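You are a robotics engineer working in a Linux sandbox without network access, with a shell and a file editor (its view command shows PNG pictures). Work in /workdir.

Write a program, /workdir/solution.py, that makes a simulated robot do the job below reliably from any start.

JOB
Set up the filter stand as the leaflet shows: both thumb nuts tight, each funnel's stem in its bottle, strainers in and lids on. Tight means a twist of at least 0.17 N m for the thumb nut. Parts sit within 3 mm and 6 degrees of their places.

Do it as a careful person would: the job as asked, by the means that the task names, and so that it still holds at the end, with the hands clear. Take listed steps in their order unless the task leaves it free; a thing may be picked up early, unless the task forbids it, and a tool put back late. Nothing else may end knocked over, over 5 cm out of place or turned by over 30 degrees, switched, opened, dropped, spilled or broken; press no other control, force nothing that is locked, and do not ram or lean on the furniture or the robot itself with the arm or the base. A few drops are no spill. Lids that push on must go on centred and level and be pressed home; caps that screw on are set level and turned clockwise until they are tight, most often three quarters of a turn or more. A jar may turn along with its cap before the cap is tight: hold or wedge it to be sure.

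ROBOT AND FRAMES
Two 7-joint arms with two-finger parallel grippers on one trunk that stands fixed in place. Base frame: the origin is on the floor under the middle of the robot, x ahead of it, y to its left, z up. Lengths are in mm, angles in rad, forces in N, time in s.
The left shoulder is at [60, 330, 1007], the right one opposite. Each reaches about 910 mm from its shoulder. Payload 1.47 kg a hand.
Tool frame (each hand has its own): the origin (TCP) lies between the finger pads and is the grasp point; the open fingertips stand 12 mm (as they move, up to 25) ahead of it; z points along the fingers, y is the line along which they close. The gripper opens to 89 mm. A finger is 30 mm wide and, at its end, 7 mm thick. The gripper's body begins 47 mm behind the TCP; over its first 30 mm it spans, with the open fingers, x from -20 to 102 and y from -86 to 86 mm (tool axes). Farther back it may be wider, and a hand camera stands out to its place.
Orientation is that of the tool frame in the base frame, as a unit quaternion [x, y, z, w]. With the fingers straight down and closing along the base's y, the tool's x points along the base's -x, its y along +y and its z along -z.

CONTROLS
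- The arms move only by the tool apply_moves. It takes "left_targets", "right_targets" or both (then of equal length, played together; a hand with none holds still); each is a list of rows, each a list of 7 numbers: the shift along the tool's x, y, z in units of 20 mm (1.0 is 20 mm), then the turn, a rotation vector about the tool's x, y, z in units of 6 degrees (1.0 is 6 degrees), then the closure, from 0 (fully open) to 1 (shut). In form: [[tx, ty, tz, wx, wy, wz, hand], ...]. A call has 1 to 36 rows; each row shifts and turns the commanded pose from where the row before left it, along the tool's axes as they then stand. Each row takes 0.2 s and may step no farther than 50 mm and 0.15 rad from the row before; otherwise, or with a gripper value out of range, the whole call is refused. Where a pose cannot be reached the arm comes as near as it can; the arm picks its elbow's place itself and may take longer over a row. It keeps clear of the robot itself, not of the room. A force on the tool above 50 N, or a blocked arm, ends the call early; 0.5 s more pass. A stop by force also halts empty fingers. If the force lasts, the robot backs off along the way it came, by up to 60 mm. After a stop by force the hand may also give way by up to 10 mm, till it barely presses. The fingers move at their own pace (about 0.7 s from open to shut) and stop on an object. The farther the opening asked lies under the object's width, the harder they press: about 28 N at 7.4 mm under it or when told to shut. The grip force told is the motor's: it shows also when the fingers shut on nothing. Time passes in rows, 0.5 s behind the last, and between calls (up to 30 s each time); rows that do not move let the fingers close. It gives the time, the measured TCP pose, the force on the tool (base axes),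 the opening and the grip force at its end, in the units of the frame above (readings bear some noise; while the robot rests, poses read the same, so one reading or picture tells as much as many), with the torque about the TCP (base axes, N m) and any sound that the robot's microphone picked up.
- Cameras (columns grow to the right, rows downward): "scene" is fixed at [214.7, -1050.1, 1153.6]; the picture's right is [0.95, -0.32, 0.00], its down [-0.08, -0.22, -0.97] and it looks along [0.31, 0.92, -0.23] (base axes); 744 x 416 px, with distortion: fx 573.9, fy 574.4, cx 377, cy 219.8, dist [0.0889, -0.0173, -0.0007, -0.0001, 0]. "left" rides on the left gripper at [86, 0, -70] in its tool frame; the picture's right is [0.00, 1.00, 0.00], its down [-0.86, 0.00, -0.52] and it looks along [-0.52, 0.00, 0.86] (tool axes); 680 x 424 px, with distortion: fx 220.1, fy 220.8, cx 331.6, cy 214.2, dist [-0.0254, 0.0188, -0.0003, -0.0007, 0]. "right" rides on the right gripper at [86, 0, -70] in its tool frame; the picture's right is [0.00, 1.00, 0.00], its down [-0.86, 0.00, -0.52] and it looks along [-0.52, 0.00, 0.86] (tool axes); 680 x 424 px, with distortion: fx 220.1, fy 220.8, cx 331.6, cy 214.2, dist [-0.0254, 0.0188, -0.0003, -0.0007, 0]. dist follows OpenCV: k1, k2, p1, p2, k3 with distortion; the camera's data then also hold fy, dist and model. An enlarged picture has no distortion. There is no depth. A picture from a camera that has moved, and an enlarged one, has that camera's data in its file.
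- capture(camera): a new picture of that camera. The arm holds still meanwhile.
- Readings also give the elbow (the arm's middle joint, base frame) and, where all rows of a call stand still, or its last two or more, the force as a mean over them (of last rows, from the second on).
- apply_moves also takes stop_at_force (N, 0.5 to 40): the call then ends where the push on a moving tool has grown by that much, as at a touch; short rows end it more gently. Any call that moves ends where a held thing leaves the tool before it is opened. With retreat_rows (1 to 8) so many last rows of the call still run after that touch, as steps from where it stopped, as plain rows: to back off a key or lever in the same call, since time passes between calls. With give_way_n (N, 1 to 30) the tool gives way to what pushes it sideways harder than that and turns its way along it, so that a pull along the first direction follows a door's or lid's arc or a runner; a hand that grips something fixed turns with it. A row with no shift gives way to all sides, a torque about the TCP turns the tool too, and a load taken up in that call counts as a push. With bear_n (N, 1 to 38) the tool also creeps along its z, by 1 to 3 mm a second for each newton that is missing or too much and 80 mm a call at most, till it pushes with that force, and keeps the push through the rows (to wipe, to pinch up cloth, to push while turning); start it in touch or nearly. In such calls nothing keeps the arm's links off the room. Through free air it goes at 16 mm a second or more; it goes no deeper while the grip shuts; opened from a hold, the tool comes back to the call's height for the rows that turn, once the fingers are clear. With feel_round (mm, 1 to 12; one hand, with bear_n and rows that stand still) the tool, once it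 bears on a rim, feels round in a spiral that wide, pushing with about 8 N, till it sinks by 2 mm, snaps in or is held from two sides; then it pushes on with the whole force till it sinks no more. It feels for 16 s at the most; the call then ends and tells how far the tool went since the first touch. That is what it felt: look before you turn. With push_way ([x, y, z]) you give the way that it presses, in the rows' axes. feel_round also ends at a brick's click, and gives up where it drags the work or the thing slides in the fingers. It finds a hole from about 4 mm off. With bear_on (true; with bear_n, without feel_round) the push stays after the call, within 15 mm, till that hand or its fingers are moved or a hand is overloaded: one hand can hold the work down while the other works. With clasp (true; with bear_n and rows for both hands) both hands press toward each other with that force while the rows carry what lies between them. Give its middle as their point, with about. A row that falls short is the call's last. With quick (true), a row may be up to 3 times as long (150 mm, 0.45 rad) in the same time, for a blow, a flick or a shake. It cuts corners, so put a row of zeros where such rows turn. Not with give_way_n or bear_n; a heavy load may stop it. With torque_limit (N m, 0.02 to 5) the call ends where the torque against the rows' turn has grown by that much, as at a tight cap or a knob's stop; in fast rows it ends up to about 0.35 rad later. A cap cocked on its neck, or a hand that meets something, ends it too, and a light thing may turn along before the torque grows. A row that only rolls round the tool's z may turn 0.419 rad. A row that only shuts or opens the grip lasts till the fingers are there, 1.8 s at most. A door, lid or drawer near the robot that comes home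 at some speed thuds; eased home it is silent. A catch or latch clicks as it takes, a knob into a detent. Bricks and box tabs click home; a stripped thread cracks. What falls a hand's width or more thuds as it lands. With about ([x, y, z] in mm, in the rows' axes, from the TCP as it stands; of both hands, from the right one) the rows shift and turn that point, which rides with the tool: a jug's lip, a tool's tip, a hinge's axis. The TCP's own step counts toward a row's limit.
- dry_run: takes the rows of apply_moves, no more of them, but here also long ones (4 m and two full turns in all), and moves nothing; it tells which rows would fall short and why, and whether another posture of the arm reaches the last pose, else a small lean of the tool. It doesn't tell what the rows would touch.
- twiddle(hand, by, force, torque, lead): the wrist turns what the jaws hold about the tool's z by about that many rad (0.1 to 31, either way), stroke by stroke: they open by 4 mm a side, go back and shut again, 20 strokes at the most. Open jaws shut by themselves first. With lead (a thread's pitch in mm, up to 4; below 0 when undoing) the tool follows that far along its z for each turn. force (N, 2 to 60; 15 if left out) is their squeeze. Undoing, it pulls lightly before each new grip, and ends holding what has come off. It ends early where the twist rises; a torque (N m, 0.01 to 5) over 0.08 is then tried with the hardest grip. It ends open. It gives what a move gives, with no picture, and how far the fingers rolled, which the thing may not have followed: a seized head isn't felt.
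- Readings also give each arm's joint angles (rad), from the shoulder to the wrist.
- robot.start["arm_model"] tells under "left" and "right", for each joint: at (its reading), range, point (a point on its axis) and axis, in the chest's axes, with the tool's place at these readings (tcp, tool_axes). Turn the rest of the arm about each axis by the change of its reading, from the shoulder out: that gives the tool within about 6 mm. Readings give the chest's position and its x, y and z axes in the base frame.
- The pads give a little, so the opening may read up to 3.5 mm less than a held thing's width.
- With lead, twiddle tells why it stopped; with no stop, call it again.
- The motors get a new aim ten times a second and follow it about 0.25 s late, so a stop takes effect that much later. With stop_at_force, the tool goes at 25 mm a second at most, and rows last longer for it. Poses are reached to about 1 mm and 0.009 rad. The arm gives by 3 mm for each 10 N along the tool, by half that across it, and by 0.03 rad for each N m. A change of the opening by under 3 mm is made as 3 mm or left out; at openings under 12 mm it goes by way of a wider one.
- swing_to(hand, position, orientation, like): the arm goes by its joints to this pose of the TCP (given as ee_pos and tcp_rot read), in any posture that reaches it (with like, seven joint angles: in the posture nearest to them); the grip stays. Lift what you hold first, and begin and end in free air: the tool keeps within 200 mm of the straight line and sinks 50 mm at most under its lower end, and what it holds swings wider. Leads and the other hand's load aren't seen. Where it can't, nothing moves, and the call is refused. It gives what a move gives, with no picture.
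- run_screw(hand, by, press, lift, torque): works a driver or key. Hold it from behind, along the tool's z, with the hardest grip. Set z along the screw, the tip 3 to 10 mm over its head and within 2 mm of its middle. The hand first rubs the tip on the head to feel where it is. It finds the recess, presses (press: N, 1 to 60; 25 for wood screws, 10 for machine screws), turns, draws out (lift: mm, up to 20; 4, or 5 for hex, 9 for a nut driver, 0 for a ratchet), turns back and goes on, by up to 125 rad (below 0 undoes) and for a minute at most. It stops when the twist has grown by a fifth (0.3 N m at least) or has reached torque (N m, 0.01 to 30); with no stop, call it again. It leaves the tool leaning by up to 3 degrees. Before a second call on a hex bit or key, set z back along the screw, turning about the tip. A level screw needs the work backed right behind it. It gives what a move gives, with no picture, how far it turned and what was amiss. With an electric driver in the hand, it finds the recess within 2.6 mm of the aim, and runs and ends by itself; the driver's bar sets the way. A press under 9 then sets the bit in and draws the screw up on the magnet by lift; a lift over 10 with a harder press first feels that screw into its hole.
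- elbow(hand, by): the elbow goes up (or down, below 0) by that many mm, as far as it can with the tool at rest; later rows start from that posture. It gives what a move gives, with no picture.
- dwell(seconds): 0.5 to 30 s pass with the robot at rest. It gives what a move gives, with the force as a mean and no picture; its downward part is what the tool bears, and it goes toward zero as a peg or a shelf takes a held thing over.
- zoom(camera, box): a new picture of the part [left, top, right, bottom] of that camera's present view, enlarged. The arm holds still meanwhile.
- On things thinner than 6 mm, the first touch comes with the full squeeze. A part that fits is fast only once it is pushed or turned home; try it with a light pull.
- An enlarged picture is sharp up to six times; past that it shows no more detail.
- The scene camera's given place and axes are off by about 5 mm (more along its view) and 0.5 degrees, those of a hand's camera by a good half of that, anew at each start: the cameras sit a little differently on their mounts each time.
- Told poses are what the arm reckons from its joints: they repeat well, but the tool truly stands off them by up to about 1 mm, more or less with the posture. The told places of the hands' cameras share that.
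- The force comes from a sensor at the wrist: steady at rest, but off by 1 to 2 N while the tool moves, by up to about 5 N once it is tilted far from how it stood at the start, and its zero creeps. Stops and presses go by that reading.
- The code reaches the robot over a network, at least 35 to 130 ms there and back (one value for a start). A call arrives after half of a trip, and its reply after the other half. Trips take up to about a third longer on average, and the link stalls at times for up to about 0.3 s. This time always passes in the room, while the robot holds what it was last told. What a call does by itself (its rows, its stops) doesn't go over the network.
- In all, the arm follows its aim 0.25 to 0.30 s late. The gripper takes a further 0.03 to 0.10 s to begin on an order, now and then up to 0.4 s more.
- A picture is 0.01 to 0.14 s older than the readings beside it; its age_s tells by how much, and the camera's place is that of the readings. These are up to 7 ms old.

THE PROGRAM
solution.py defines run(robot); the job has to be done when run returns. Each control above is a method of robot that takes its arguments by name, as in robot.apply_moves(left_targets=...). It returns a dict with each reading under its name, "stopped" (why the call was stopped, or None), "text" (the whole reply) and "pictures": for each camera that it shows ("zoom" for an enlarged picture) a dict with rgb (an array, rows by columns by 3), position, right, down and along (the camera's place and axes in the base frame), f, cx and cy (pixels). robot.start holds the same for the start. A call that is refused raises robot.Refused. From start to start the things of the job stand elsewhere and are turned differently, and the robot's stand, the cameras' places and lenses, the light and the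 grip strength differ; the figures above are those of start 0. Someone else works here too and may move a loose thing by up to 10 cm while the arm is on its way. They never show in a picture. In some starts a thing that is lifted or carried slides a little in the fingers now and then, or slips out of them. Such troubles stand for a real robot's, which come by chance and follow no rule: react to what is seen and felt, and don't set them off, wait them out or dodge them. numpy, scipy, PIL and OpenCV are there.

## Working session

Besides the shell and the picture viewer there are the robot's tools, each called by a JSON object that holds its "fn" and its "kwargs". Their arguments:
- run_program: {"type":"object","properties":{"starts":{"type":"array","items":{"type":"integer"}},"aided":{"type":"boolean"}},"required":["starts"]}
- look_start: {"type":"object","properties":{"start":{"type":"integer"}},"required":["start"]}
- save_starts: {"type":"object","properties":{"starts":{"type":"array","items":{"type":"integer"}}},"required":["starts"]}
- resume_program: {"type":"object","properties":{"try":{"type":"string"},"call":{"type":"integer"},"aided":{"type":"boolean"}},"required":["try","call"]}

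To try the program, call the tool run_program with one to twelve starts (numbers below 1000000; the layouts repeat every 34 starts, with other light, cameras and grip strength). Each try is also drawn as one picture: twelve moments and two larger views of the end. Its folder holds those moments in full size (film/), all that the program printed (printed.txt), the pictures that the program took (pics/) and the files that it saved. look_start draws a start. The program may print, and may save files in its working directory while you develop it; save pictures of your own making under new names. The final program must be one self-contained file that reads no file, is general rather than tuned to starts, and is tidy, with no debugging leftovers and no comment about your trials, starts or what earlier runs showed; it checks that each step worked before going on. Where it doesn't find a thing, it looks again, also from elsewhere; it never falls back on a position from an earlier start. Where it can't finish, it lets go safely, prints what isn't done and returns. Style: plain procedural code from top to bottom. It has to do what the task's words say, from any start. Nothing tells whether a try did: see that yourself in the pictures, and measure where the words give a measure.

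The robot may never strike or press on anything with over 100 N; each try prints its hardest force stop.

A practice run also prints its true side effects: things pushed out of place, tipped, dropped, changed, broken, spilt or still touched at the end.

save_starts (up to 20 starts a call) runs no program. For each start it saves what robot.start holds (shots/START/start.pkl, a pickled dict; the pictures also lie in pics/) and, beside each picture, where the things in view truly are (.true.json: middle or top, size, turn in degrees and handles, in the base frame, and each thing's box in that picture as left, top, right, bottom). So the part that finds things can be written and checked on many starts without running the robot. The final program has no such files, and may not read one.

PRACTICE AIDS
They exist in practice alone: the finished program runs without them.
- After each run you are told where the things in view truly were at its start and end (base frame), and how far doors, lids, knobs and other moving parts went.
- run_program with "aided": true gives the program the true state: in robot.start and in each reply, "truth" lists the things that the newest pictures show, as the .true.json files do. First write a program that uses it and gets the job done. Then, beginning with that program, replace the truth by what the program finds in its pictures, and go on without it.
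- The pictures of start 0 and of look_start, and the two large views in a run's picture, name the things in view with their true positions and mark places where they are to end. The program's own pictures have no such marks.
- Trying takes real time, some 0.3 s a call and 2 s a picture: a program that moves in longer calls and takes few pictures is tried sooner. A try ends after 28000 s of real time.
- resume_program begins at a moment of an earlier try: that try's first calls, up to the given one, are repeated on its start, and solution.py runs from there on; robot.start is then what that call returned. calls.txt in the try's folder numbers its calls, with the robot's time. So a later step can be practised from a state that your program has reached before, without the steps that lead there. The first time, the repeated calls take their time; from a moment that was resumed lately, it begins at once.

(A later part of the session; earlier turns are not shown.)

{"fn": "run_program", "kwargs": {"starts": [5], "aided": true}}

```text
start 5: the program ran to its end; ended at 683 s after 380 calls; force stops 0; side effects: none; picture: runs/007_start5/film.png
truly, at the start (base frame, mm): filter stand base middle [570.0, -34.0, 752.0], turned -79.0 degrees; funnel bridge middle [436.0, -5.0, 756.0], turned -81.0 degrees; square post middle [678.0, -227.0, 831.0], turned -82.0 degrees; catch bottle middle [516.0, -211.0, 786.0], turned -46.0 degrees; plastic funnel middle [711.0, 12.0, 781.0], turned -16.0 degrees; cone strainer middle [768.0, 288.0, 765.0], turned 162.0 degrees; strainer lid middle [418.0, 331.0, 754.0], turned -177.0 degrees; square post middle [687.0, -287.0, 831.0], turned -82.0 degrees; catch bottle middle [430.0, -195.0, 786.0], turned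 -42.0 degrees; plastic funnel middle [474.0, 207.0, 781.0], turned 23.0 degrees; cone strainer middle [715.0, 125.0, 765.0], turned 83.0 degrees; strainer lid middle [632.0, 388.0, 754.0], turned -108.0 degrees; thumb nut middle [632.0, -233.0, 772.0], turned -82.0 degrees; thumb nut middle [640.0, -293.0, 772.0], turned -82.0 degrees; funnel rack middle [610.0, 250.0, 779.0], turned -90.0 degrees; bridge rest middle [436.0, -5.0, 745.0], turned -81.0 degrees
truly, at the end (base frame, mm): filter stand base middle [570.0, -34.0, 752.0], turned -79.0 degrees; funnel bridge middle [570.0, -34.0, 899.0], turned -78.0 degrees; square post middle [553.0, 52.0, 831.0], turned -79.0 degrees; catch bottle middle [578.0, -70.0, 804.0], turned -168.0 degrees; plastic funnel middle [578.0, -69.0, 878.0], turned -78.0 degrees; cone strainer middle [563.0, 2.0, 904.0], turned 87.0 degrees; strainer lid middle [578.0, -70.0, 938.0], turned 102.0 degrees; square post middle [588.0, -120.0, 831.0], turned -80.0 degrees; catch bottle middle [441.0, -287.0, 786.0], turned -40.0 degrees; plastic funnel middle [563.0, 2.0, 878.0], turned -48.0 degrees; cone strainer middle [578.0, -70.0, 904.0], turned 102.0 degrees; strainer lid middle [562.0, 3.0, 938.0], turned -49.0 degrees; thumb nut middle [165.0, 12.0, 52.0], turned 88.0 degrees; thumb nut middle [588.0, -120.0, 911.0], turned 66.0 degrees; bridge rest middle [436.0, -5.0, 745.0], turned -81.0 degrees; post block middle [661.0, -260.0, 756.0], turned -82.0 degrees
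17.4, 327.7, 802.4] F [0.5, 0.3, 0.2] T [-0.03, 0.07, 0.01] w 31.7 Ey 321 J [ 2.75 -0.37  0.39  1.22] 
   #362 660s apply l 2 [416.2, 328.2, 802.5] F [0.5, 0.0, 0.3] T [0.0, 0.08, 0.01] w 31.7 Ey 321 J [ 2.75 -0.37  0.38  1.22] 
   #363 661s apply l 3 [416.3, 328.1, 779.4] F [0.5, 0.3, 0.2] T [-0.04, 0.05, 0.01] w 31.7 Ey 328 J [ 2.74 -0.52  0.31  1.35] 
   #364 662s apply l 2 [416.8, 326.9, 779.6] F [0.5, 0.2, 0.3] T [-0.03, 0.08, 0.0] w 31.7 Ey 327 J [ 2.74 -0.52  0.32  1.35] 
   #365 663s apply l 2 [416.2, 328.2, 778.5] F [0.4, 0.4, 0.0] T [-0.05, 0.04, 0.0] w 31.7 Ey 329 J [ 2.74 -0.53  0.31  1.35] 
   #366 664s apply l 2 [416.9, 326.8, 778.4] F [0.4, 0.1, -0.1] T [-0.02, 0.05, 0.01] w 31.7 Ey 329 J [ 2.74 -0.53  0.31  1.36] 
   #367 665s apply l 2 [416.2, 328.2, 779.7] F [0.4, 0.1, 0.1] T [-0.02, 0.05, 0.01] w 31.7 Ey 328 J [ 2.74 -0.52  0.31  1.35] 
  fit71 @368 lid [417.98 328.88 740.  ] r[  -0.   -0. -177.] d [ 0.1 -0.3  0. ] s 0.61 n 242
   #369 666s apply l 1 [416.2, 328.2, 779.8] F [0.4, 0.3, 0.3] T [-0.04, 0.05, -0.01] w 16.8 Ey 328 J [ 2.75 -0.52  0.31  1.34] 
   #370 668s apply l 3 [416.2, 328.1, 779.8] F [0.1, 0.3, 0.4] T [-0.04, 0.0, -0.01] w 13.7 Ey 328 J [ 2.74 -0.52  0.31  1.34] 
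   #371 669s apply l 3 [416.1, 327.8, 809.9] F [0.6, 0.2, 0.1] T [-0.03, 0.08, 0.01] w 13.7 Ey 318 J [ 2.75 -0.33  0.41  1.18] 
   #372 675s apply l 25 [575.9, -65.0, 978.8] F [-0.1, 0.4, 0.4] T [-0.04, -0.01, -0.02] w 13.7 Ey 256 J [ 1.46 -0.3   1.04  0.25] 
  fit72 @373 lid [576.94 -66.23 939.09] r[  0.32  -0.02 102.15] d [-0.4  0.3  0.1] s 0.56 n 246
inhand change [0.36 0.31 0.08] r[ 0.34 -0.35  0.  ]
  fit73 @373 bridge [568.47 -34.89 892.  ] r[  0.     0.   -78.32] d [ 0.1 -2.3  0. ] s 0.54 n 888
   #375 676s apply l 2 [574.6, -68.9, 973.6] F [0.1, 0.7, 0.4] T [-0.09, 0.03, -0.02] w 13.7 Ey 254 J [ 1.46 -0.3   1.03  0.25] 
   #376 679s apply l 9 [574.7, -69.0, 963.5] F [-0.7, 0.9, 2.8] T [-0.04, 0.03, -0.02] w 13.7 Ey 254 J [ 1.49 -0.31  0.99  0.25] 
depth miss [ 0.12 -0.23 -1.2 ]
   #377 680s dwell l 0 [574.7, -69.1, 963.5] F [-0.5, 0.8, 2.6] T [-0.05, 0.06, -0.02] w 13.7 Ey 254 J [ 1.49 -0.31  0.99  0.25] 
   #378 681s apply l 3 [574.4, -69.5, 961.4] F [0.3, 0.4, 1.1] T [-0.03, 0.05, -0.02] w 22.8 Ey 254 J [ 1.5  -0.31  0.99  0.25] 
   #379 683s apply l 4 [575.3, -68.5, 1002.5] F [0.1, 0.4, 0.4] T [-0.04, 0.01, -0.03] w 22.8 Ey 254 J [ 1.41 -0.29  1.09  0.23] 
  fit74 @380 lid [576.12 -70.39 923.84] r[  0.     0.   101.68] d [ 0.4 -0.3 -1.2] s 0.63 n 288
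```

```bash
cd /workdir; grep -vE '^   #.* apply' runs/007_start5/printed.txt | cut -c1-330 | head -130
```

```text
   #2 7s swing l 0 [429.7, 320.7, 1098.9] F [0.1, 0.3, -0.2] T [-0.05, 0.01, 0.0] w 88.8 Ey 286 J [ 2.02  0.13  1.49 -0.1 ] 
   #4 14s swing r 0 [420.2, -469.6, 1099.1] F [-0.1, -0.1, -0.1] T [0.01, -0.02, 0.0] w 88.8 Ey -316 J [ 1.97 -0.    1.48 -0.37] 
   #7 21s swing l 0 [559.0, -44.6, 975.3] F [-0.1, 0.2, -0.2] T [-0.03, -0.02, -0.01] w 88.8 Ey 212 J [ 1.27 -0.    1.32 -1.72] 
  fit0 @8 base [565.11 -35.54 745.12] r[ -0.     0.93 -78.51] d [-4.9 -1.5  5.1] s 0.49 n 2012
  fit1 @10 base [568.03 -35.74 746.45] r[ -0.51  -0.7  -78.79] d [-2.  -1.7  6.5] s 0.50 n 1898
  fit2 @12 base [570.69 -36.47 747.04] r[ -0.31   0.25 -78.76] d [ 0.7 -2.5  7. ] s 0.57 n 1870
  fit3 @14 base [572.67 -31.46 745.11] r[ -1.4    0.74 -78.66] d [2.7 2.5 5.1] s 0.55 n 2026
calib left [-1.22  1.3   6.74] [ 0.15 -0.08 -0.26] [569.22 -34.13] -78.47755227262877 
 [[  0.37  -0.1   -0.6   -3.75   2.74   1.  ]
 [ -1.32   0.2    0.05   1.29  -6.12  -0.48]
 [  0.91  -0.2    1.54  -1.29   0.54  -0.27]
 [ -0.22   0.1   -0.63 -10.01  -0.31  -0.02]
 [ -0.41   0.43   2.25   0.5   -0.26  -0.87]]
   #16 36s swing l 0 [431.7, 319.9, 1100.4] F [-0.1, 0.4, -0.3] T [-0.07, -0.02, 0.01] w 88.8 Ey 287 J [ 2.01  0.13  1.49 -0.11] 
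   #18 41s swing r 0 [573.7, -48.5, 973.6] F [-0.1, 0.1, 0.1] T [-0.01, 0.0, 0.0] w 88.8 Ey -252 J [1.5  0.   1.25 1.71] 
  fit4 @19 base [570.82 -31.1  738.46] r[  0.18   0.07 -78.85] d [ 1.6  3.  -1.5] s 0.55 n 1754
  fit5 @21 base [568.11 -32.57 738.11] r[  0.38   0.57 -78.73] d [-1.1  1.6 -1.9] s 0.55 n 1880
  fit6 @23 base [568.65 -35.16 737.75] r[  0.51   1.25 -78.72] d [-0.6 -1.  -2.2] s 0.49 n 1912
  fit7 @25 base [570.61 -35.55 739.13] r[  0.23  -0.08 -78.88] d [ 1.4 -1.4 -0.9] s 0.53 n 2022
calib right [-0.77 -0.9  -2.1 ] [ 0.08  0.41 -0.39] [570.17 -33.64] -78.29562040497305 
 [[ 0.06  1.33 -0.9  -0.25  0.4  -0.05]
 [-0.04 -0.92  0.15 -0.3   1.86  0.11]
 [ 1.21  0.35 -0.74 -0.32  7.05  0.16]
 [-1.34 -0.51  0.78  1.95  1.45 -0.22]
 [-0.26 -0.3  -0.7   0.28  1.35 -1.31]]
.4 ] r[ 0.  -0.  -0.1] [ 0.   0.4 -0.4]
] r[ 0.1  -0.05 -0.1 ] [-0.2  0.1 -0.6]
] r[ 0.1  -0.05 -0.1 ] [-0.3 -0.1  0.4]
] r[ 0.1  -0.05  0.  ] [0.  0.2 0.6]
.2 ] r[ 0.  -0.  -0.1] [ 0.   0.1 -0.2]
.4 ] r[ 0.  -0.  -0.1] [ 0.2  0.2 -0.4]
] r[ 0.1  -0.05 -0.1 ] [0.1 0.3 0.7]
   #33 58s dwell r 0 [559.6, -22.2, 975.5] F [0.1, -0.2, -0.1] T [0.03, 0.03, -0.01] w 88.8 Ey -249 J [ 1.5  -0.03  1.25 -1.7 ] 
] r[ 0.1  -0.05  0.  ] [0.2 0.3 0.6]
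===== bottle -1
grip right 32.999999999999986 26.70437959502695 0.0
  fit8 @35 bottle [ 428.5  -194.05  740.  ] r[  0.   0. -42.] d [-1.5  1.   0. ] s 0.07 n 528
  fit9 @43 bottle [ 431.03 -197.16  740.  ] r[  0.   0. -42.] d [ 2.5 -3.1  0. ] s 0.09 n 506
  fit10 @48 bottle [566.72   3.14 768.62] r[  5.72  -5.   -48.33] d [ 4.1  1.9 -3.7] s 0.24 n 382
inhand change [ 1.26  4.31 -3.69] r[ 7.07 -1.9  -0.02]
  fit11 @48 base [569.46 -34.19 740.  ] r[  0.     0.   -78.08] d [-0.7 -0.6  0. ] s 0.48 n 2828
depth miss [ 0.3  -0.65 -2.93]
   #55 86s dwell r 0 [566.4, 2.3, 820.3] F [0.3, 0.4, -0.4] T [-0.06, 0.04, 0.0] w 38.9 Ey -204 J [1.43 0.02 1.12 0.09] 
  fit12 @58 bottle [561.91   1.83 759.34] r[  0.     0.   -48.08] d [-0.1  0.8  0.3] s 0.10 n 468
===== bottle 1
grip right 59.00000000000001 -63.07748317901816 0.0
  fit13 @60 bottle [ 516.04 -211.43  740.  ] r[  0.   0. -46.] d [ 0.  -0.4  0. ] s 0.58 n 530
  fit14 @67 bottle [ 515.25 -212.47  740.  ] r[  0.   0. -46.] d [-0.8 -1.   0. ] s 0.43 n 526
  fit15 @72 bottle [576.44 -68.97 772.39] r[   0.18    0.26 -167.24] d [-0.4  1.6  1.2] s 0.49 n 466
inhand change [ 0.   -1.61  1.2 ] r[-0.4 -0.1 -0. ]
  fit16 @72 base [569.98 -33.05 740.  ] r[  0.     0.   -78.34] d [0.5 1.1 0. ] s 0.57 n 1178
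depth miss [-0.22  0.34  0.09]
   #79 117s dwell r 0 [577.1, -68.0, 819.5] F [-0.9, -0.4, 3.4] T [0.01, 0.14, 0.0] w 46.3 Ey -227 J [1.75 0.1  0.86 1.51] 
  fit17 @82 bottle [577.69 -68.21 758.85] r[  -0.     -0.   -167.34] d [ 0.4  0.1 -0.1] s 0.62 n 490
===== post -1
grip right 98.0 101.66383261133441 0.0
  fit18 @84 post [ 679.67 -228.33  746.  ] r[  0.    0.  -81.7] d [ 1.7 -1.3  0. ] s 0.60 n 464
  fit19 @93 post [ 679.72 -230.04  746.  ] r[  0.    0.  -81.7] d [ 0.  -1.7 -0. ] s 0.56 n 456
  fit20 @98 post [553.32  54.79 770.96] r[  1.     1.11 -78.27] d [ 0.4  1.  -0.7] s 0.39 n 400
inhand change [-0.9   0.6  -0.74] r[ 0.    1.47 -0.  ]
  fit21 @98 base [571.14 -34.14 740.  ] r[  0.    0.  -78.3] d [ 1.2 -1.1  0. ] s 0.61 n 1412
depth miss [ 0.33 -0.12 -0.54]
   #105 154s dwell r 0 [552.8, 53.4, 883.0] F [-0.6, 0.9, 2.5] T [0.06, 0.07, -0.01] w 13.9 Ey -224 J [ 1.43 -0.23  1.13 -0.98] 
  fit22 @108 post [554.16  50.56 744.91] r[  0.    0.  -78.3] d [ 0.9 -1.5 -1.1] s 0.60 n 416
===== post 1
grip right 7.9999999999999885 11.699844220719815 0.0
  fit23 @110 post [ 685.34 -286.63  746.  ] r[  0.     0.   -81.59] d [-1.7  0.4  0. ] s 0.62 n 462
  fit24 @114 post [ 683.56 -286.88  746.  ] r[  0.     0.   -80.52] d [-1.8 -0.3 -0. ] s 0.52 n 456
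  fit25 @119 post [ 588.6  -119.81  771.81] r[  0.6   -0.09 -78.72] d [ 0.8 -0.5  0. ] s 0.58 n 398
inhand change [0.63 0.69 0.01] r[1.03 0.   0.  ]
  fit26 @119 base [569.2 -33.7 740. ] r[  0.     0.   -78.36] d [-1.9  0.4  0. ] s 0.47 n 1734
depth miss [ 0.75  0.28 16.42]
   #126 181s dwell r 0 [589.4, -118.8, 899.4] F [0.0, -0.4, -0.3] T [-0.09, 0.0, -0.01] w 13.9 Ey -270 J [ 1.7  -0.    1.06  0.18] 
  fit27 @129 post [ 586.55 -120.14  746.06] r[  0.     0.   -78.36] d [-0.4 -0.3  0.1] s 0.62 n 418
===== bridge -1
grip left -81.0 -78.35964215959764 0.0
   #131 190s swing r 0 [418.8, -469.2, 1099.7] F [0.1, 0.1, 0.0] T [-0.01, 0.02, 0.0] w 23.3 Ey -316 J [ 1.98 -0.    1.47 -0.37] 
  fit28 @133 bridge [434.77  -4.18 750.  ] r[  0.    0.  -81.3] d [-1.2  0.8  0. ] s 0.47 n 1440
  fit29 @143 bridge [434.75  -3.97 750.  ] r[  0.     0.   -81.28] d [-0.   0.2  0. ] s 0.36 n 1338
  fit30 @148 bridge [569.48 -34.52 925.41] r[ -0.13  -0.14 -78.78] d [-0.2 -1.4  1.3] s 0.52 n 1272
inhand change [ 1.31 -0.44  1.3 ] r[ 0.   -0.01 -0.  ]
  fit31 @149 post [551.28  55.41 746.  ] r[  0.    0.  -78.3] d [-2.   3.4  0. ] s 0.37 n 188
  fit32 @150 post [ 586.45 -120.81  746.  ] r[  0.     0.   -78.36] d [-0.5 -0.9  0. ] s 0.59 n 68
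  fit33 @151 base [569.38 -34.54 740.  ] r[  0.     0.   -78.63] d [ 0.2 -0.8  0. ] s 0.41 n 640
depth miss [-0.5  -0.91  2.  ]
   #154 219s dwell l 0 [569.1, -34.6, 915.5] F [0.1, 0.7, 1.5] T [0.08, 0.02, -0.01] w 58.1 Ey 259 J [ 1.38 -0.38  1.22 -0.54] 
  fit34 @157 bridge [569.24 -34.96 893.68] r[  0.     0.   -78.63] d [-0.1 -0.4  1.7] s 0.48 n 1394
===== nut -1
grip right -67.0 11.372905399671758 0.0
  fit35 @160 nut [ 631.46 -231.36  766.  ] r[  0.   0. -82.] d [-0.5  1.6  0. ] s 0.62 n 166
  fit36 @167 nut [ 631.37 -231.12  766.  ] r[  0.   0. -82.] d [-0.1  0.2  0. ] s 0.55 n 164
  fit37 @172 nut [553.95  51.35 923.22] r[-0.03  0.05 -3.41] d [1.4 0.3 1.1] s 0.62 n 138
inhand change [1.41 0.34 1.13] r[ 0.   -0.02  0.  ]
  fit38 @172 bridge [569.92 -36.29 892.  ] r[  0.     0.   -78.35] d [ 0.5 -1.7  0. ] s 0.50 n 1666
depth miss [ 1.12  0.17 13.13]
   #180 282s twidd r 0 [552.0, 49.6, 941.3] F [-0.1, 0.1, -0.1] T [-0.02, 0.0, 0.0] w 0.0 Ey -245 J [ 1.35 -0.3   1.27 -0.24] ['heard: thud, thud', 'fingers rolled: 5.411', 'strokes: 3', 'stopped: the grip shut on nothing']
[ 1.52 -0.13 11.53]
   #182 283s dwell r 0 [551.9, 49.6, 941.3] F [0.0, 0.1, -0.2] T [-0.02, 0.01, 0.0] w 0.0 Ey -245 J [ 1.35 -0.3   1.27 -0.24] 
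  fit39 @185 nut [552.58  50.02 903.35] r[ 0.    0.   -3.35] d [ 0.4  0.1 -0.6] s 0.15 n 126
===== nut 1
grip right -67.0 101.65398392775134 0.0
  fit40 @187 nut [ 639.54 -290.76  766.  ] r[  0.   0. -82.] d [-0.5  2.2  0. ] s 0.61 n 166
  fit41 @196 nut [ 639.53 -290.71  766.  ] r[  0.   0. -82.] d [-0.   0.1  0. ] s 0.59 n 164
  fit42 @201 nut [ 588.69 -121.55  925.11] r[-0.04 -0.16 86.77] d [0.8 1.2 0.7] s 0.70 n 138
inhand change [ 1.22 -0.74  0.71] r[ 0.02 -0.07 -0.  ]
  fit43 @201 bridge [570.69 -35.85 892.  ] r[  0.     0.   -77.93] d [0.8 0.4 0. ] s 0.32 n 902
depth miss [-0.26  0.02  9.31]
   #209 381s twidd r 0 [587.9, -121.9, 936.5] F [0.0, -0.3, -0.2] T [0.02, 0.02, -0.01] w 37.7 Ey -264 J [1.67 0.08 1.12 2.72] ['fingers rolled: 19.897', 'strokes: 7']
[-0.46  0.92  6.61]
   #211 441s twidd r 0 [589.2, -123.5, 933.9] F [0.1, 0.0, -0.4] T [-0.02, 0.04, 0.0] w 37.7 Ey -263 J [1.68 0.1  1.11 2.71] ['fingers rolled: 15.708', 'strokes: 6']
[ 0.84 -0.68  4.01]
   #213 465s twidd r 0 [589.1, -122.7, 933.3] F [0.3, -0.2, 0.2] T [0.01, 0.06, 0.0] w 36.7 Ey -278 J [1.68 0.02 1.11 1.08] ['fingers rolled: 2.304', 'strokes: 3', 'stopped: the twist at the wrist rose to the torque asked for']
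[0.74 0.12 3.41]
   #215 466s dwell r 0 [589.1, -122.7, 933.3] F [0.2, -0.2, 0.2] T [0.01, 0.06, 0.01] w 36.7 Ey -278 J [1.68 0.02 1.11 1.08] 
  fit44 @218 nut [ 587.33 -119.27  905.85] r[ 0.    0.   87.07] d [-1.8  2.6  1.8] s 0.68 n 164
===== funnel -1
grip left -7.0000000000000275 -77.93149286519908 0.0
   #220 474s swing r 0 [421.3, -471.2, 1098.8] F [0.3, 0.0, 0.0] T [-0.01, 0.06, 0.01] w 32.9 Ey -318 J [ 1.97 -0.    1.48 -0.37] 
  fit45 @222 funnel [472.67 206.53 740.  ] r[ 0.  0. 23.] d [-1.3 -0.5  0. ] s 0.36 n 718
  fit46 @229 funnel [472.72 206.5  740.  ] r[ 0.  0. 23.] d [ 0.1 -0.   0. ] s 0.30 n 714
  fit47 @234 funnel [562.32  -1.15 912.55] r[ -0.16   0.46 -48.14] d [ 0.4 -0.2  1.3] s 0.34 n 702
inhand change [0.44 0.19 1.26] r[-0.12 -0.2  -0.  ]
  fit48 @234 bridge [568.98 -32.75 892.  ] r[  0.     0.   -78.25] d [-1.7  3.1  0. ] s 0.35 n 1654
depth miss [0.62 0.   2.05]
   #239 500s dwell l 0 [562.1, 2.8, 928.1] F [0.1, 0.4, 0.5] T [-0.06, 0.01, 0.01] w 54.0 Ey 284 J [ 1.52 -0.36  1.19 -0.56] 
  fit49 @242 funnel [562.01   2.42 837.77] r[  0.     0.   -48.25] d [ 0.4 -0.1  1.8] s 0.37 n 692
===== funnel 1
grip left -15.999999999999996 -78.24921948009315 11.999999999999956
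  fit50 @244 funnel [709.18  11.2  740.  ] r[  0.   0. -16.] d [-1.8 -0.8  0. ] s 0.40 n 726
  fit51 @254 funnel [708.95  11.14 740.  ] r[  0.   0. -16.] d [-0.2 -0.1  0. ] s 0.35 n 714
```

View /workdir/runs/007_start5/film.png

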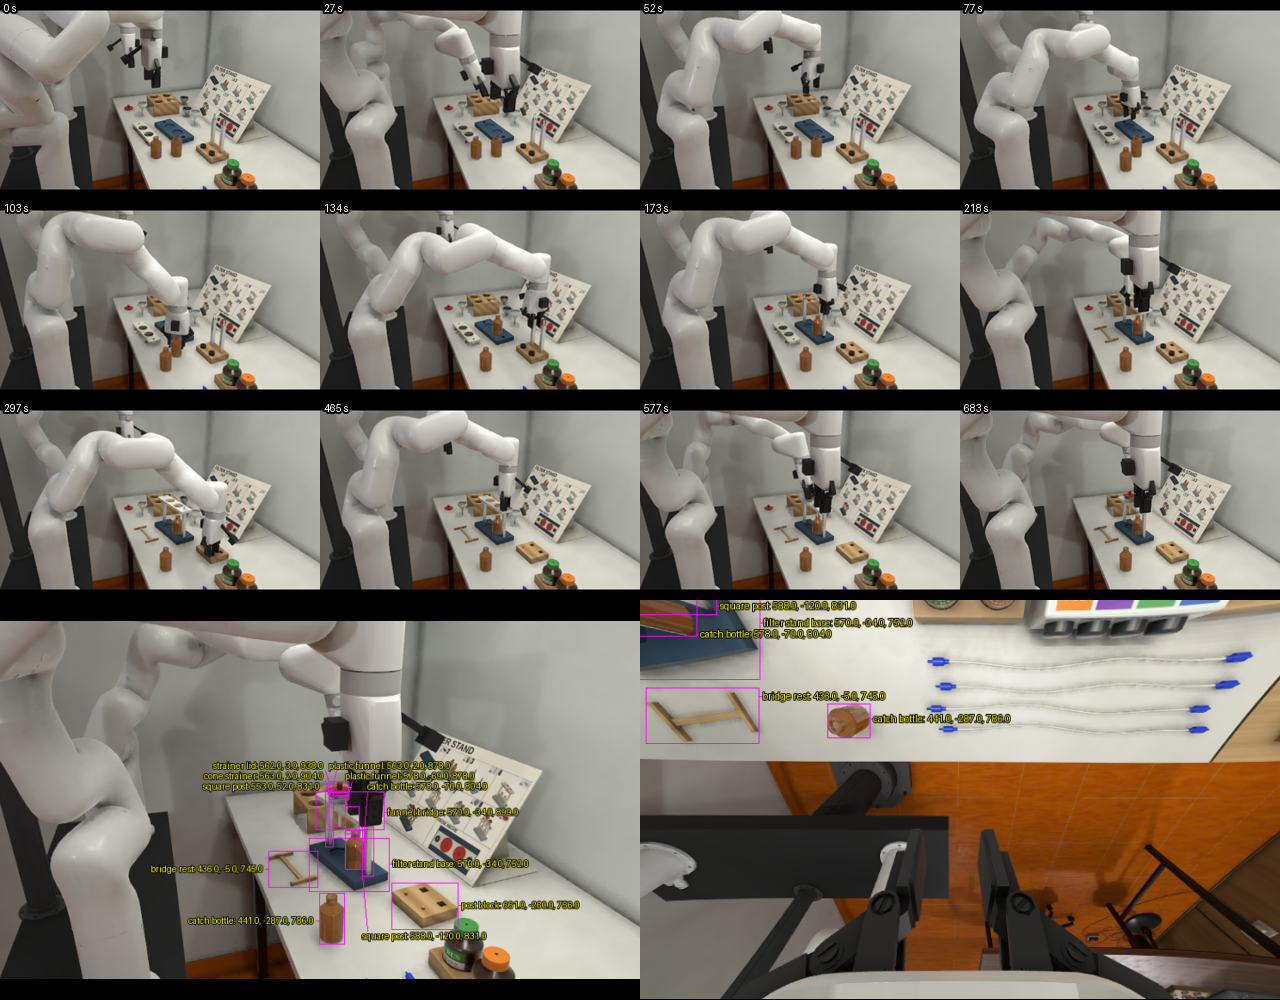

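```bash
cd /workdir && ls && wc -l src/* *.py
```

```text
all.txt
cam.py
dbg.py
dev.py
e1.py
e2.py
ed.py
exp_lib.py
lib.py
meas.py
mont.py
pics
runs
sf.py
shots
show.py
solution.py
src
start0
t1.py
t2.py
tags.py
tr.py
v
    18 src/10_head.py
   169 src/20_shapes.py
   152 src/30_fit.py
   172 src/40_arm.py
   194 src/50_plan.py
    76 src/60_look.py
    13 cam.py
    26 dbg.py
    38 dev.py
    30 e1.py
    70 e2.py
     2 ed.py
    70 exp_lib.py
     2 lib.py
    12 meas.py
    11 mont.py
     8 sf.py
    11 show.py
   889 solution.py
     8 t1.py
    29 t2.py
     8 tags.py
     7 tr.py
  2015 total
```

```bash
cd /workdir && cat src/10_head.py src/20_shapes.py src/30_fit.py
```

```text
"""Sets up the filter stand in the leaflet's order: bottles, posts, bridge, nuts, funnels, strainers, lids.

Lengths are in mm, angles in rad. A pose is a 4 x 4 matrix; a part's own frame has its origin
under the middle of its foot and z up.
"""
import itertools
from types import SimpleNamespace

import cv2
import numpy as np
from scipy import ndimage, optimize
from scipy.spatial.transform import Rotation

DEG = np.pi / 180
UP = np.array([0.0, 0.0, 1.0])
HANDS = ("left", "right")
TABLE = 740.0


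# ---------------------------------------------------------------- poses

def frame(position=(0, 0, 0), turn=(0, 0, 0)):
    pose = np.eye(4)
    pose[:3, :3] = Rotation.from_rotvec(np.array(turn, float)).as_matrix()
    pose[:3, 3] = position
    return pose


def upright(x, y, z, yaw=0.0):
    return frame((x, y, z), (0, 0, yaw))


def inverse(pose):
    return np.linalg.inv(pose)


def carry(pose, points):
    return np.asarray(points, float) @ pose[:3, :3].T + pose[:3, 3]


def shifted(pose, shift):
    return frame(shift) @ pose


def turned(pose, turn, point):
    return frame(point, turn) @ frame(-np.asarray(point, float)) @ pose


def turn_of(pose):
    return Rotation.from_matrix(pose[:3, :3]).as_rotvec()


def yaw_of(pose):
    return np.arctan2(pose[1, 0], pose[0, 0])


def lean_of(pose):
    return np.arccos(np.clip(pose[2, 2], -1, 1))


def wrap(angle, period=2 * np.pi):
    return (angle + period / 2) % period - period / 2


def norm(vectors):
    return np.linalg.norm(vectors, axis=-1)


# ---------------------------------------------------------------- shapes of the parts

def lathe(levels, x=0.0, y=0.0, solid=True):
    """A round body or hole; levels are (z, radius)."""
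    z, radius = np.array(levels, float).T
    return SimpleNamespace(round=True, z=z, a=radius, b=radius, at=np.array([x, y, 0.0]), solid=solid)


def prism(levels, x=0.0, y=0.0, solid=True):
    """A four-sided body or hole; levels are (z, half length, half width)."""
    z, a, b = np.array(levels, float).T
    return SimpleNamespace(round=False, z=z, a=a, b=b, at=np.array([x, y, 0.0]), solid=solid)


POST_X, BOTTLE_X = 88.0, 36.0
SHAPES = {
    "base": [prism([(0, 108, 48), (24, 108, 48)])]
    + [lathe([(19, 24.6), (23, 24.6), (24, 25.6)], s * BOTTLE_X, solid=False) for s in (-1, 1)]
    + [prism([(6, 7.2, 7.2), (23, 7.2, 7.2), (24, 8.2, 8.2)], s * POST_X, solid=False) for s in (-1, 1)],
    "bridge": [prism([(0, 106, 29), (12, 106, 29)])]
    + [lathe([(0, 23.2), (11, 23.2), (12, 24.2)], s * BOTTLE_X, solid=False) for s in (-1, 1)]
    + [lathe([(0, 4.7), (11, 4.7), (12, 5.7)], s * POST_X, solid=False) for s in (-1, 1)],
    "bottle": [lathe([(0, 24), (64, 24), (78, 11.3), (92, 11.3)]), lathe([(78, 9.3), (92, 9.3)], solid=False)],
    "post": [prism([(0, 7, 7), (146, 7, 7)]), lathe([(146, 4), (169, 4), (170, 3)])],
    "nut": [lathe([(0, 12.2), (13, 12.2)]), lathe([(0, 4.2), (13, 4.2)], solid=False)],
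    "funnel": [lathe([(0, 3.5), (34, 3.7), (64, 22.7), (68, 22.7)]), lathe([(68, 27), (82, 27)]),
               lathe([(36, 2), (68, 22), (68.1, 24), (82, 24)], solid=False)],
    "strainer": [lathe([(0, 2), (30, 19)]), lathe([(30, 23), (38, 23)]), lathe([(38, 27), (51, 27)]),
                 lathe([(3, 1.5), (38, 19.5)], solid=False), lathe([(38, 23.2), (51, 23.2)], solid=False)],
    "lid": [lathe([(0, 23), (6, 23)]), lathe([(6, 27), (9.5, 27)]), lathe([(9.5, 7), (27, 7)])],
    "block": [prism([(0, 55, 45), (26, 55, 45)])],
    "rack": [prism([(0, 78, 78), (78, 78, 78)])]
    + [lathe([(72, 23.5), (78, 23.5)], 40 * s, 40 * t, solid=False) for s in (-1, 1) for t in (-1, 1)],
}


def depth_in(body, points):
    """About how deep the points lie in a body; below zero outside of it."""
    x, y, z = np.moveaxis(points - body.at, -1, 0)
    a, b = np.interp(z, body.z, body.a), np.interp(z, body.z, body.b)
    side = a - np.hypot(x, y) if body.round else np.minimum(a - abs(x), b - abs(y))
    beyond = 0 if body.solid else 1.0
    return np.minimum(side, np.minimum(z - body.z[0], body.z[-1] - z) + beyond)


def hidden(kind, points, eye):
    """Which points (in a part's frame) that part hides from the eye."""
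    way = eye - points
    way /= norm(way)[:, None]
    samples = points[:, None] + way[:, None] * (0.6 * 1.13 ** np.arange(48))[:, None]
    inside = np.zeros(samples.shape[:2], bool)
    for body in SHAPES[kind]:
        if body.solid:
            inside |= depth_in(body, samples) > 0.12
        else:
            inside &= depth_in(body, samples) < -0.12
    return inside.any(axis=1)


def outline(kind, eye, spacing):
    """Points and directions of the edges that a part shows to an eye given in its frame."""
    points, ways = [], []

    def line(p, q):
        count = max(1, int(norm(q - p) / spacing))
        if norm(q - p) > 2:
            points.append(p + np.outer((np.arange(count) + 0.5) / count, q - p))
            ways.append(np.tile((q - p) / norm(q - p), (count, 1)))

    for body in SHAPES[kind]:
        if body.round:
            offset = eye - body.at
            for z, radius in zip(body.z, body.a):
                angle = np.linspace(0, 2 * np.pi, max(10, int(2 * np.pi * radius / spacing)), endpoint=False)
                points.append(body.at + np.c_[radius * np.cos(angle), radius * np.sin(angle), z + 0 * angle])
                ways.append(np.c_[-np.sin(angle), np.cos(angle), 0 * angle])
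            for i in range(len(body.z) - 1 if body.solid else 0):
                slope = (body.a[i + 1] - body.a[i]) / (body.z[i + 1] - body.z[i])
                cosine = (body.a[i] + slope * (offset[2] - body.z[i])) / (norm(offset[:2]) + 1e-6)
                for sign in (-1, 1) if abs(cosine) < 1 else ():
                    angle = np.arctan2(offset[1], offset[0]) + sign * np.arccos(cosine)
                    line(*[body.at + (body.a[j] * np.cos(angle), body.a[j] * np.sin(angle), body.z[j])
                           for j in (i, i + 1)])
        else:
            corners = [[body.at + (s * a, t * b, z) for s, t in ((1, 1), (-1, 1), (-1, -1), (1, -1))]
                       for z, a, b in zip(body.z, body.a, body.b)]
            for i, k in itertools.product(range(len(corners)), range(4)):
                line(corners[i][k - 1], corners[i][k])
                if i:
                    line(corners[i - 1][k], corners[i][k])
    points, ways = np.vstack(points), np.vstack(ways)
    seen = ~hidden(kind, points, eye)
    return points[seen], ways[seen]


def tip_reach(width):
    """How far the fingertips stand ahead of the TCP at this opening."""
    return np.sqrt(55.0 ** 2 - (width / 2 - 9.0) ** 2) - 30.0


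def hand_boxes(width):
    """The gripper as boxes (low corner, high corner) in the tool frame."""
    tip, half = tip_reach(width), width / 2
    boxes = [((-38, -62, -200), (38, 62, -62)), ((60, -24, -105), (104, 24, -55))]
    for sign in (-1, 1):
        for x, inner, outer, back, front in ((15, 0, 8, 22, 0), (15, 0, 13, 42, 22), (14, 2, 28, 62, 40),
                                             (16, -half + 10, 40, 95, 58)):
            y = sorted((sign * (half + inner), sign * (half + outer)))
            boxes.append(((-x, y[0], tip - back), (x, y[1], tip - front)))
    return np.array(boxes, float)


def behind_boxes(boxes, points, eye):
    way = (points - eye)[:, None]
    way = np.where(abs(way) < 1e-9, 1e-9, way)
    low, high = (boxes[:, 0] - eye) / way, (boxes[:, 1] - eye) / way
    enter, leave = np.minimum(low, high).max(axis=2), np.maximum(low, high).min(axis=2)
    return ((enter < leave) & (enter < 1) & (leave > 0)).any(axis=1)


# ---------------------------------------------------------------- fitting shapes to pictures

def project(view, points):
    """Pixels and depths of points of the room."""
    local = carry(inverse(view.pose), points)
    depth = local[..., 2]
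    x, y = np.moveaxis(local[..., :2] / np.maximum(depth, 1.0)[..., None], -1, 0)
    k1, k2, p1, p2, k3 = view.dist
    r2 = np.minimum(x * x + y * y, 4.0)
    gain = 1 + r2 * (k1 + r2 * (k2 + r2 * k3))
    u = x * gain + 2 * p1 * x * y + p2 * (r2 + 2 * x * x)
    v = y * gain + p1 * (r2 + 2 * y * y) + 2 * p2 * x * y
    pixels = np.stack([view.fx * u + view.cx, view.fy * v + view.cy], axis=-1)
    return np.where(depth[..., None] > 10, pixels, -1e4), depth


def sample(image, pixels):
    return cv2.remap(image, pixels.astype(np.float32), None, cv2.INTER_LINEAR)


def make_view(picture, correction, tool=None, width=0.0):
    told = np.eye(4)
    told[:3] = np.c_[picture["right"], picture["down"], picture["along"], picture["position"]]
    told[:3, :3] = Rotation.from_matrix(told[:3, :3]).as_matrix()
    return SimpleNamespace(told=told, pose=told @ correction, tool=tool, width=width, rgb=picture["rgb"],
                           fx=picture["f"], fy=picture.get("fy", picture["f"]), cx=picture["cx"], cy=picture["cy"],
                           dist=picture.get("dist", (0, 0, 0, 0, 0)), slopes=None)


def slopes_of(view):
    """The picture's colour slopes along its columns and rows, and the slope that mere grain gives."""
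    if view.slopes is None:
        smooth = cv2.GaussianBlur(view.rgb.astype(np.float32), (0, 0), 1.0)
        light = cv2.blur(smooth.mean(axis=2), (31, 31))[..., None] + 40
        du, dv = (cv2.Scharr(smooth, cv2.CV_32F, i, 1 - i) / (32 * light) for i in (1, 0))
        view.slopes = du, dv, max(0.004, 3 * np.percentile(norm(du[::3, ::3]), 40))
    return view.slopes


def in_sight(view, points, others=()):
    """Which points the picture shows, neither behind the gripper nor behind one of the other parts."""
    pixels, _ = project(view, points)
    size = np.array(view.rgb.shape[1::-1])
    seen = ((pixels > 3) & (pixels < size - 4)).all(axis=1)
    eye = view.pose[:3, 3]
    if view.tool is not None:
        local = inverse(view.tool)
        seen &= ~behind_boxes(np.delete(hand_boxes(view.width), 1, axis=0), carry(local, points), carry(local, eye))
    for other in others:
        local = inverse(other.pose)
        if seen.any():
            seen[seen] = ~hidden(other.kind, carry(local, points[seen]), carry(local, eye))
    return seen


def find_edges(view, kind, pose, reach, others, spacing):
    """For each visible point of a part's outline: the picture's edges within reach across it.

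    Gives the points, the direction in the room in which each is measured, the edges' offsets (mm),
    their weights and the size of a pixel there; None if the part is out of sight.
    """
    points, ways = outline(kind, carry(inverse(pose), view.pose[:3, 3]), spacing)
    points, ways = carry(pose, points), ways @ pose[:3, :3].T
    across = np.cross(ways, points - view.pose[:3, 3])
    seen = in_sight(view, points, others) & (norm(across) > 0.15 * norm(points - view.pose[:3, 3]))
    if seen.sum() < 8:
        return None
    points, ways, across = points[seen], ways[seen], across[seen] / norm(across[seen])[:, None]
    pixels, _ = project(view, points)
    along = project(view, points + 0.1 * ways)[0] - pixels
    along /= norm(along)[:, None]
    normal = along[:, ::-1] * (1, -1)
    scale = ((project(view, points + 0.1 * across)[0] - pixels) * normal).sum(axis=1) * 10
    normal, scale = normal * np.sign(scale)[:, None], abs(scale)
    count = int(min(120, reach * np.median(scale))) + 4
    steps = np.arange(-count, count + 1)
    du, dv, grain = slopes_of(view)
    line = pixels[:, None] + steps[:, None] * normal[:, None]
    gu, gv = [sum(sample(d, line + t * along[:, None]) for t in (-1.5, 0, 1.5)) / 3 for d in (du, dv)]
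    strength = norm(gu * normal[:, None, :1] + gv * normal[:, None, 1:])
    askew = norm(gu * along[:, None, :1] + gv * along[:, None, 1:])
    before, here, after = strength[:, :-2], strength[:, 1:-1], strength[:, 2:]
    weight = here ** 2 / (here ** 2 + grain ** 2 + 6 * askew[:, 1:-1] ** 2) * (0.6 + 0.4 * here / (here + 6 * grain))
    weight *= (here > before) & (here >= after)
    offset = steps[1:-1] + 0.5 * (before - after) / np.minimum(before - 2 * here + after, -1e-9)
    best = np.argsort(-weight, axis=1)[:, :int(5 + reach)]
    weight, offset = np.take_along_axis(weight, best, 1), np.take_along_axis(offset, best, 1)
    return points, across, np.where(weight > 0, offset, 0) / scale[:, None], weight, 1 / scale


def agreement(moves, offset, weight, width):
    """How well each outline point, moved across by so much, lies on an edge of the picture."""
    return weight * np.exp(-0.5 * ((offset - moves[..., None]) / width[:, None]) ** 2)


def fit(kind, pose, views, freedom, others=(), pivot=None, spacing=2.0):
    """The pose near the given one at which a part's outline lies best on the pictures' edges.

    freedom has a row (shift, turn) for each way in which the part may be off, as long as it may be off.
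    Gives the pose, the share of the visible outline that lies on edges, and that outline's length.
    """
    freedom = np.array(freedom, float)
    pivot = carry(pose, (0, 0, max(body.z[-1] for body in SHAPES[kind]))) if pivot is None else pivot
    random = np.random.default_rng(0)
    start, total, score, length = pose, np.zeros(len(freedom)), 0.0, 0.0
    size = max(body.a.max() + norm(body.at) for body in SHAPES[kind])
    reach = (norm(freedom[:, :3]) + size * norm(freedom[:, 3:])).max() * 1.3
    for stage, widths in enumerate(((1.0, 0.7), (0.6, 0.4), (0.3, 0.25, 0.2))):
        found = [find_edges(view, kind, pose, (reach, 3.0, 1.5)[stage], others, spacing * (1.5, 1, 1)[stage])
                 for view in views]
        found = [edges for edges in found if edges is not None]
        if not found:
            return start, 0.0, 0.0
        columns = min(edges[2].shape[1] for edges in found)
        points, across, pixel = (np.concatenate([edges[i] for edges in found]) for i in (0, 1, 4))
        offset, weight = (np.vstack([edges[i][:, :columns] for edges in found]) for i in (2, 3))
        centre = pivot + total @ freedom[:, :3]
        effect = np.c_[across, np.cross(points - centre, across)] @ freedom.T
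        trials = np.zeros((1, len(freedom)))
        if stage == 0:
            trials = np.vstack([trials, random.uniform(-1, 1, (400 * len(freedom), len(freedom)))])
            trials[1::2] *= 0.5
            blur = np.hypot(max(0.8, reach / 10), 0.6 * pixel)
            grid = np.linspace(-reach * 1.5, reach * 1.5, 121)
            table = agreement(np.tile(grid[:, None], (1, len(points))), offset, weight, blur).max(axis=2)
            index = np.clip(np.rint((trials @ effect.T - grid[0]) / (grid[1] - grid[0])), 0, 120).astype(int)
            trials = trials[np.argsort(-table[index, np.arange(len(points))].sum(axis=1))[:10]]
        elif stage == 1:
            nudge = 1.0 / np.maximum(abs(effect).mean(axis=0) * 1.5, 1.0)
            trials = np.vstack([trials, np.diag(nudge), -np.diag(nudge)])
        for width in np.repeat(widths, 3):
            blur = np.hypot(width, 0.5 * pixel)
            match = agreement(trials @ effect.T, offset, weight, blur)
            pull = match / (match.sum(axis=2, keepdims=True) + 0.1) * weight / blur[:, None] ** 2
            stiffness = np.einsum("ni,tn,nj->tij", effect, pull.sum(axis=2), effect, optimize=True)
            force = (pull * offset).sum(axis=2) @ effect - 4 * total
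            trials = np.linalg.solve(stiffness + 4 * np.eye(len(freedom)), force[..., None])[..., 0]
        scores = agreement(trials @ effect.T, offset, weight, blur).max(axis=2).mean(axis=1)
        step = trials[scores.argmax()] @ freedom
        total = total + trials[scores.argmax()]
        pose = shifted(turned(pose, step[3:], centre), step[:3])
        score, length = scores.max(), len(points) * spacing
    return pose, score, length


def free(x=0.0, y=0.0, z=0.0, roll=0.0, pitch=0.0, yaw=0.0, axes=np.eye(4)):
    """Rows of freedom for fit: shifts (mm) along and turns (degrees) about the axes of a pose."""
    rows = np.diag([x, y, z, roll * DEG, pitch * DEG, yaw * DEG])
    rows = rows[rows.any(axis=1)]
    return np.c_[rows[:, :3] @ axes[:3, :3].T, rows[:, 3:] @ axes[:3, :3].T]
```

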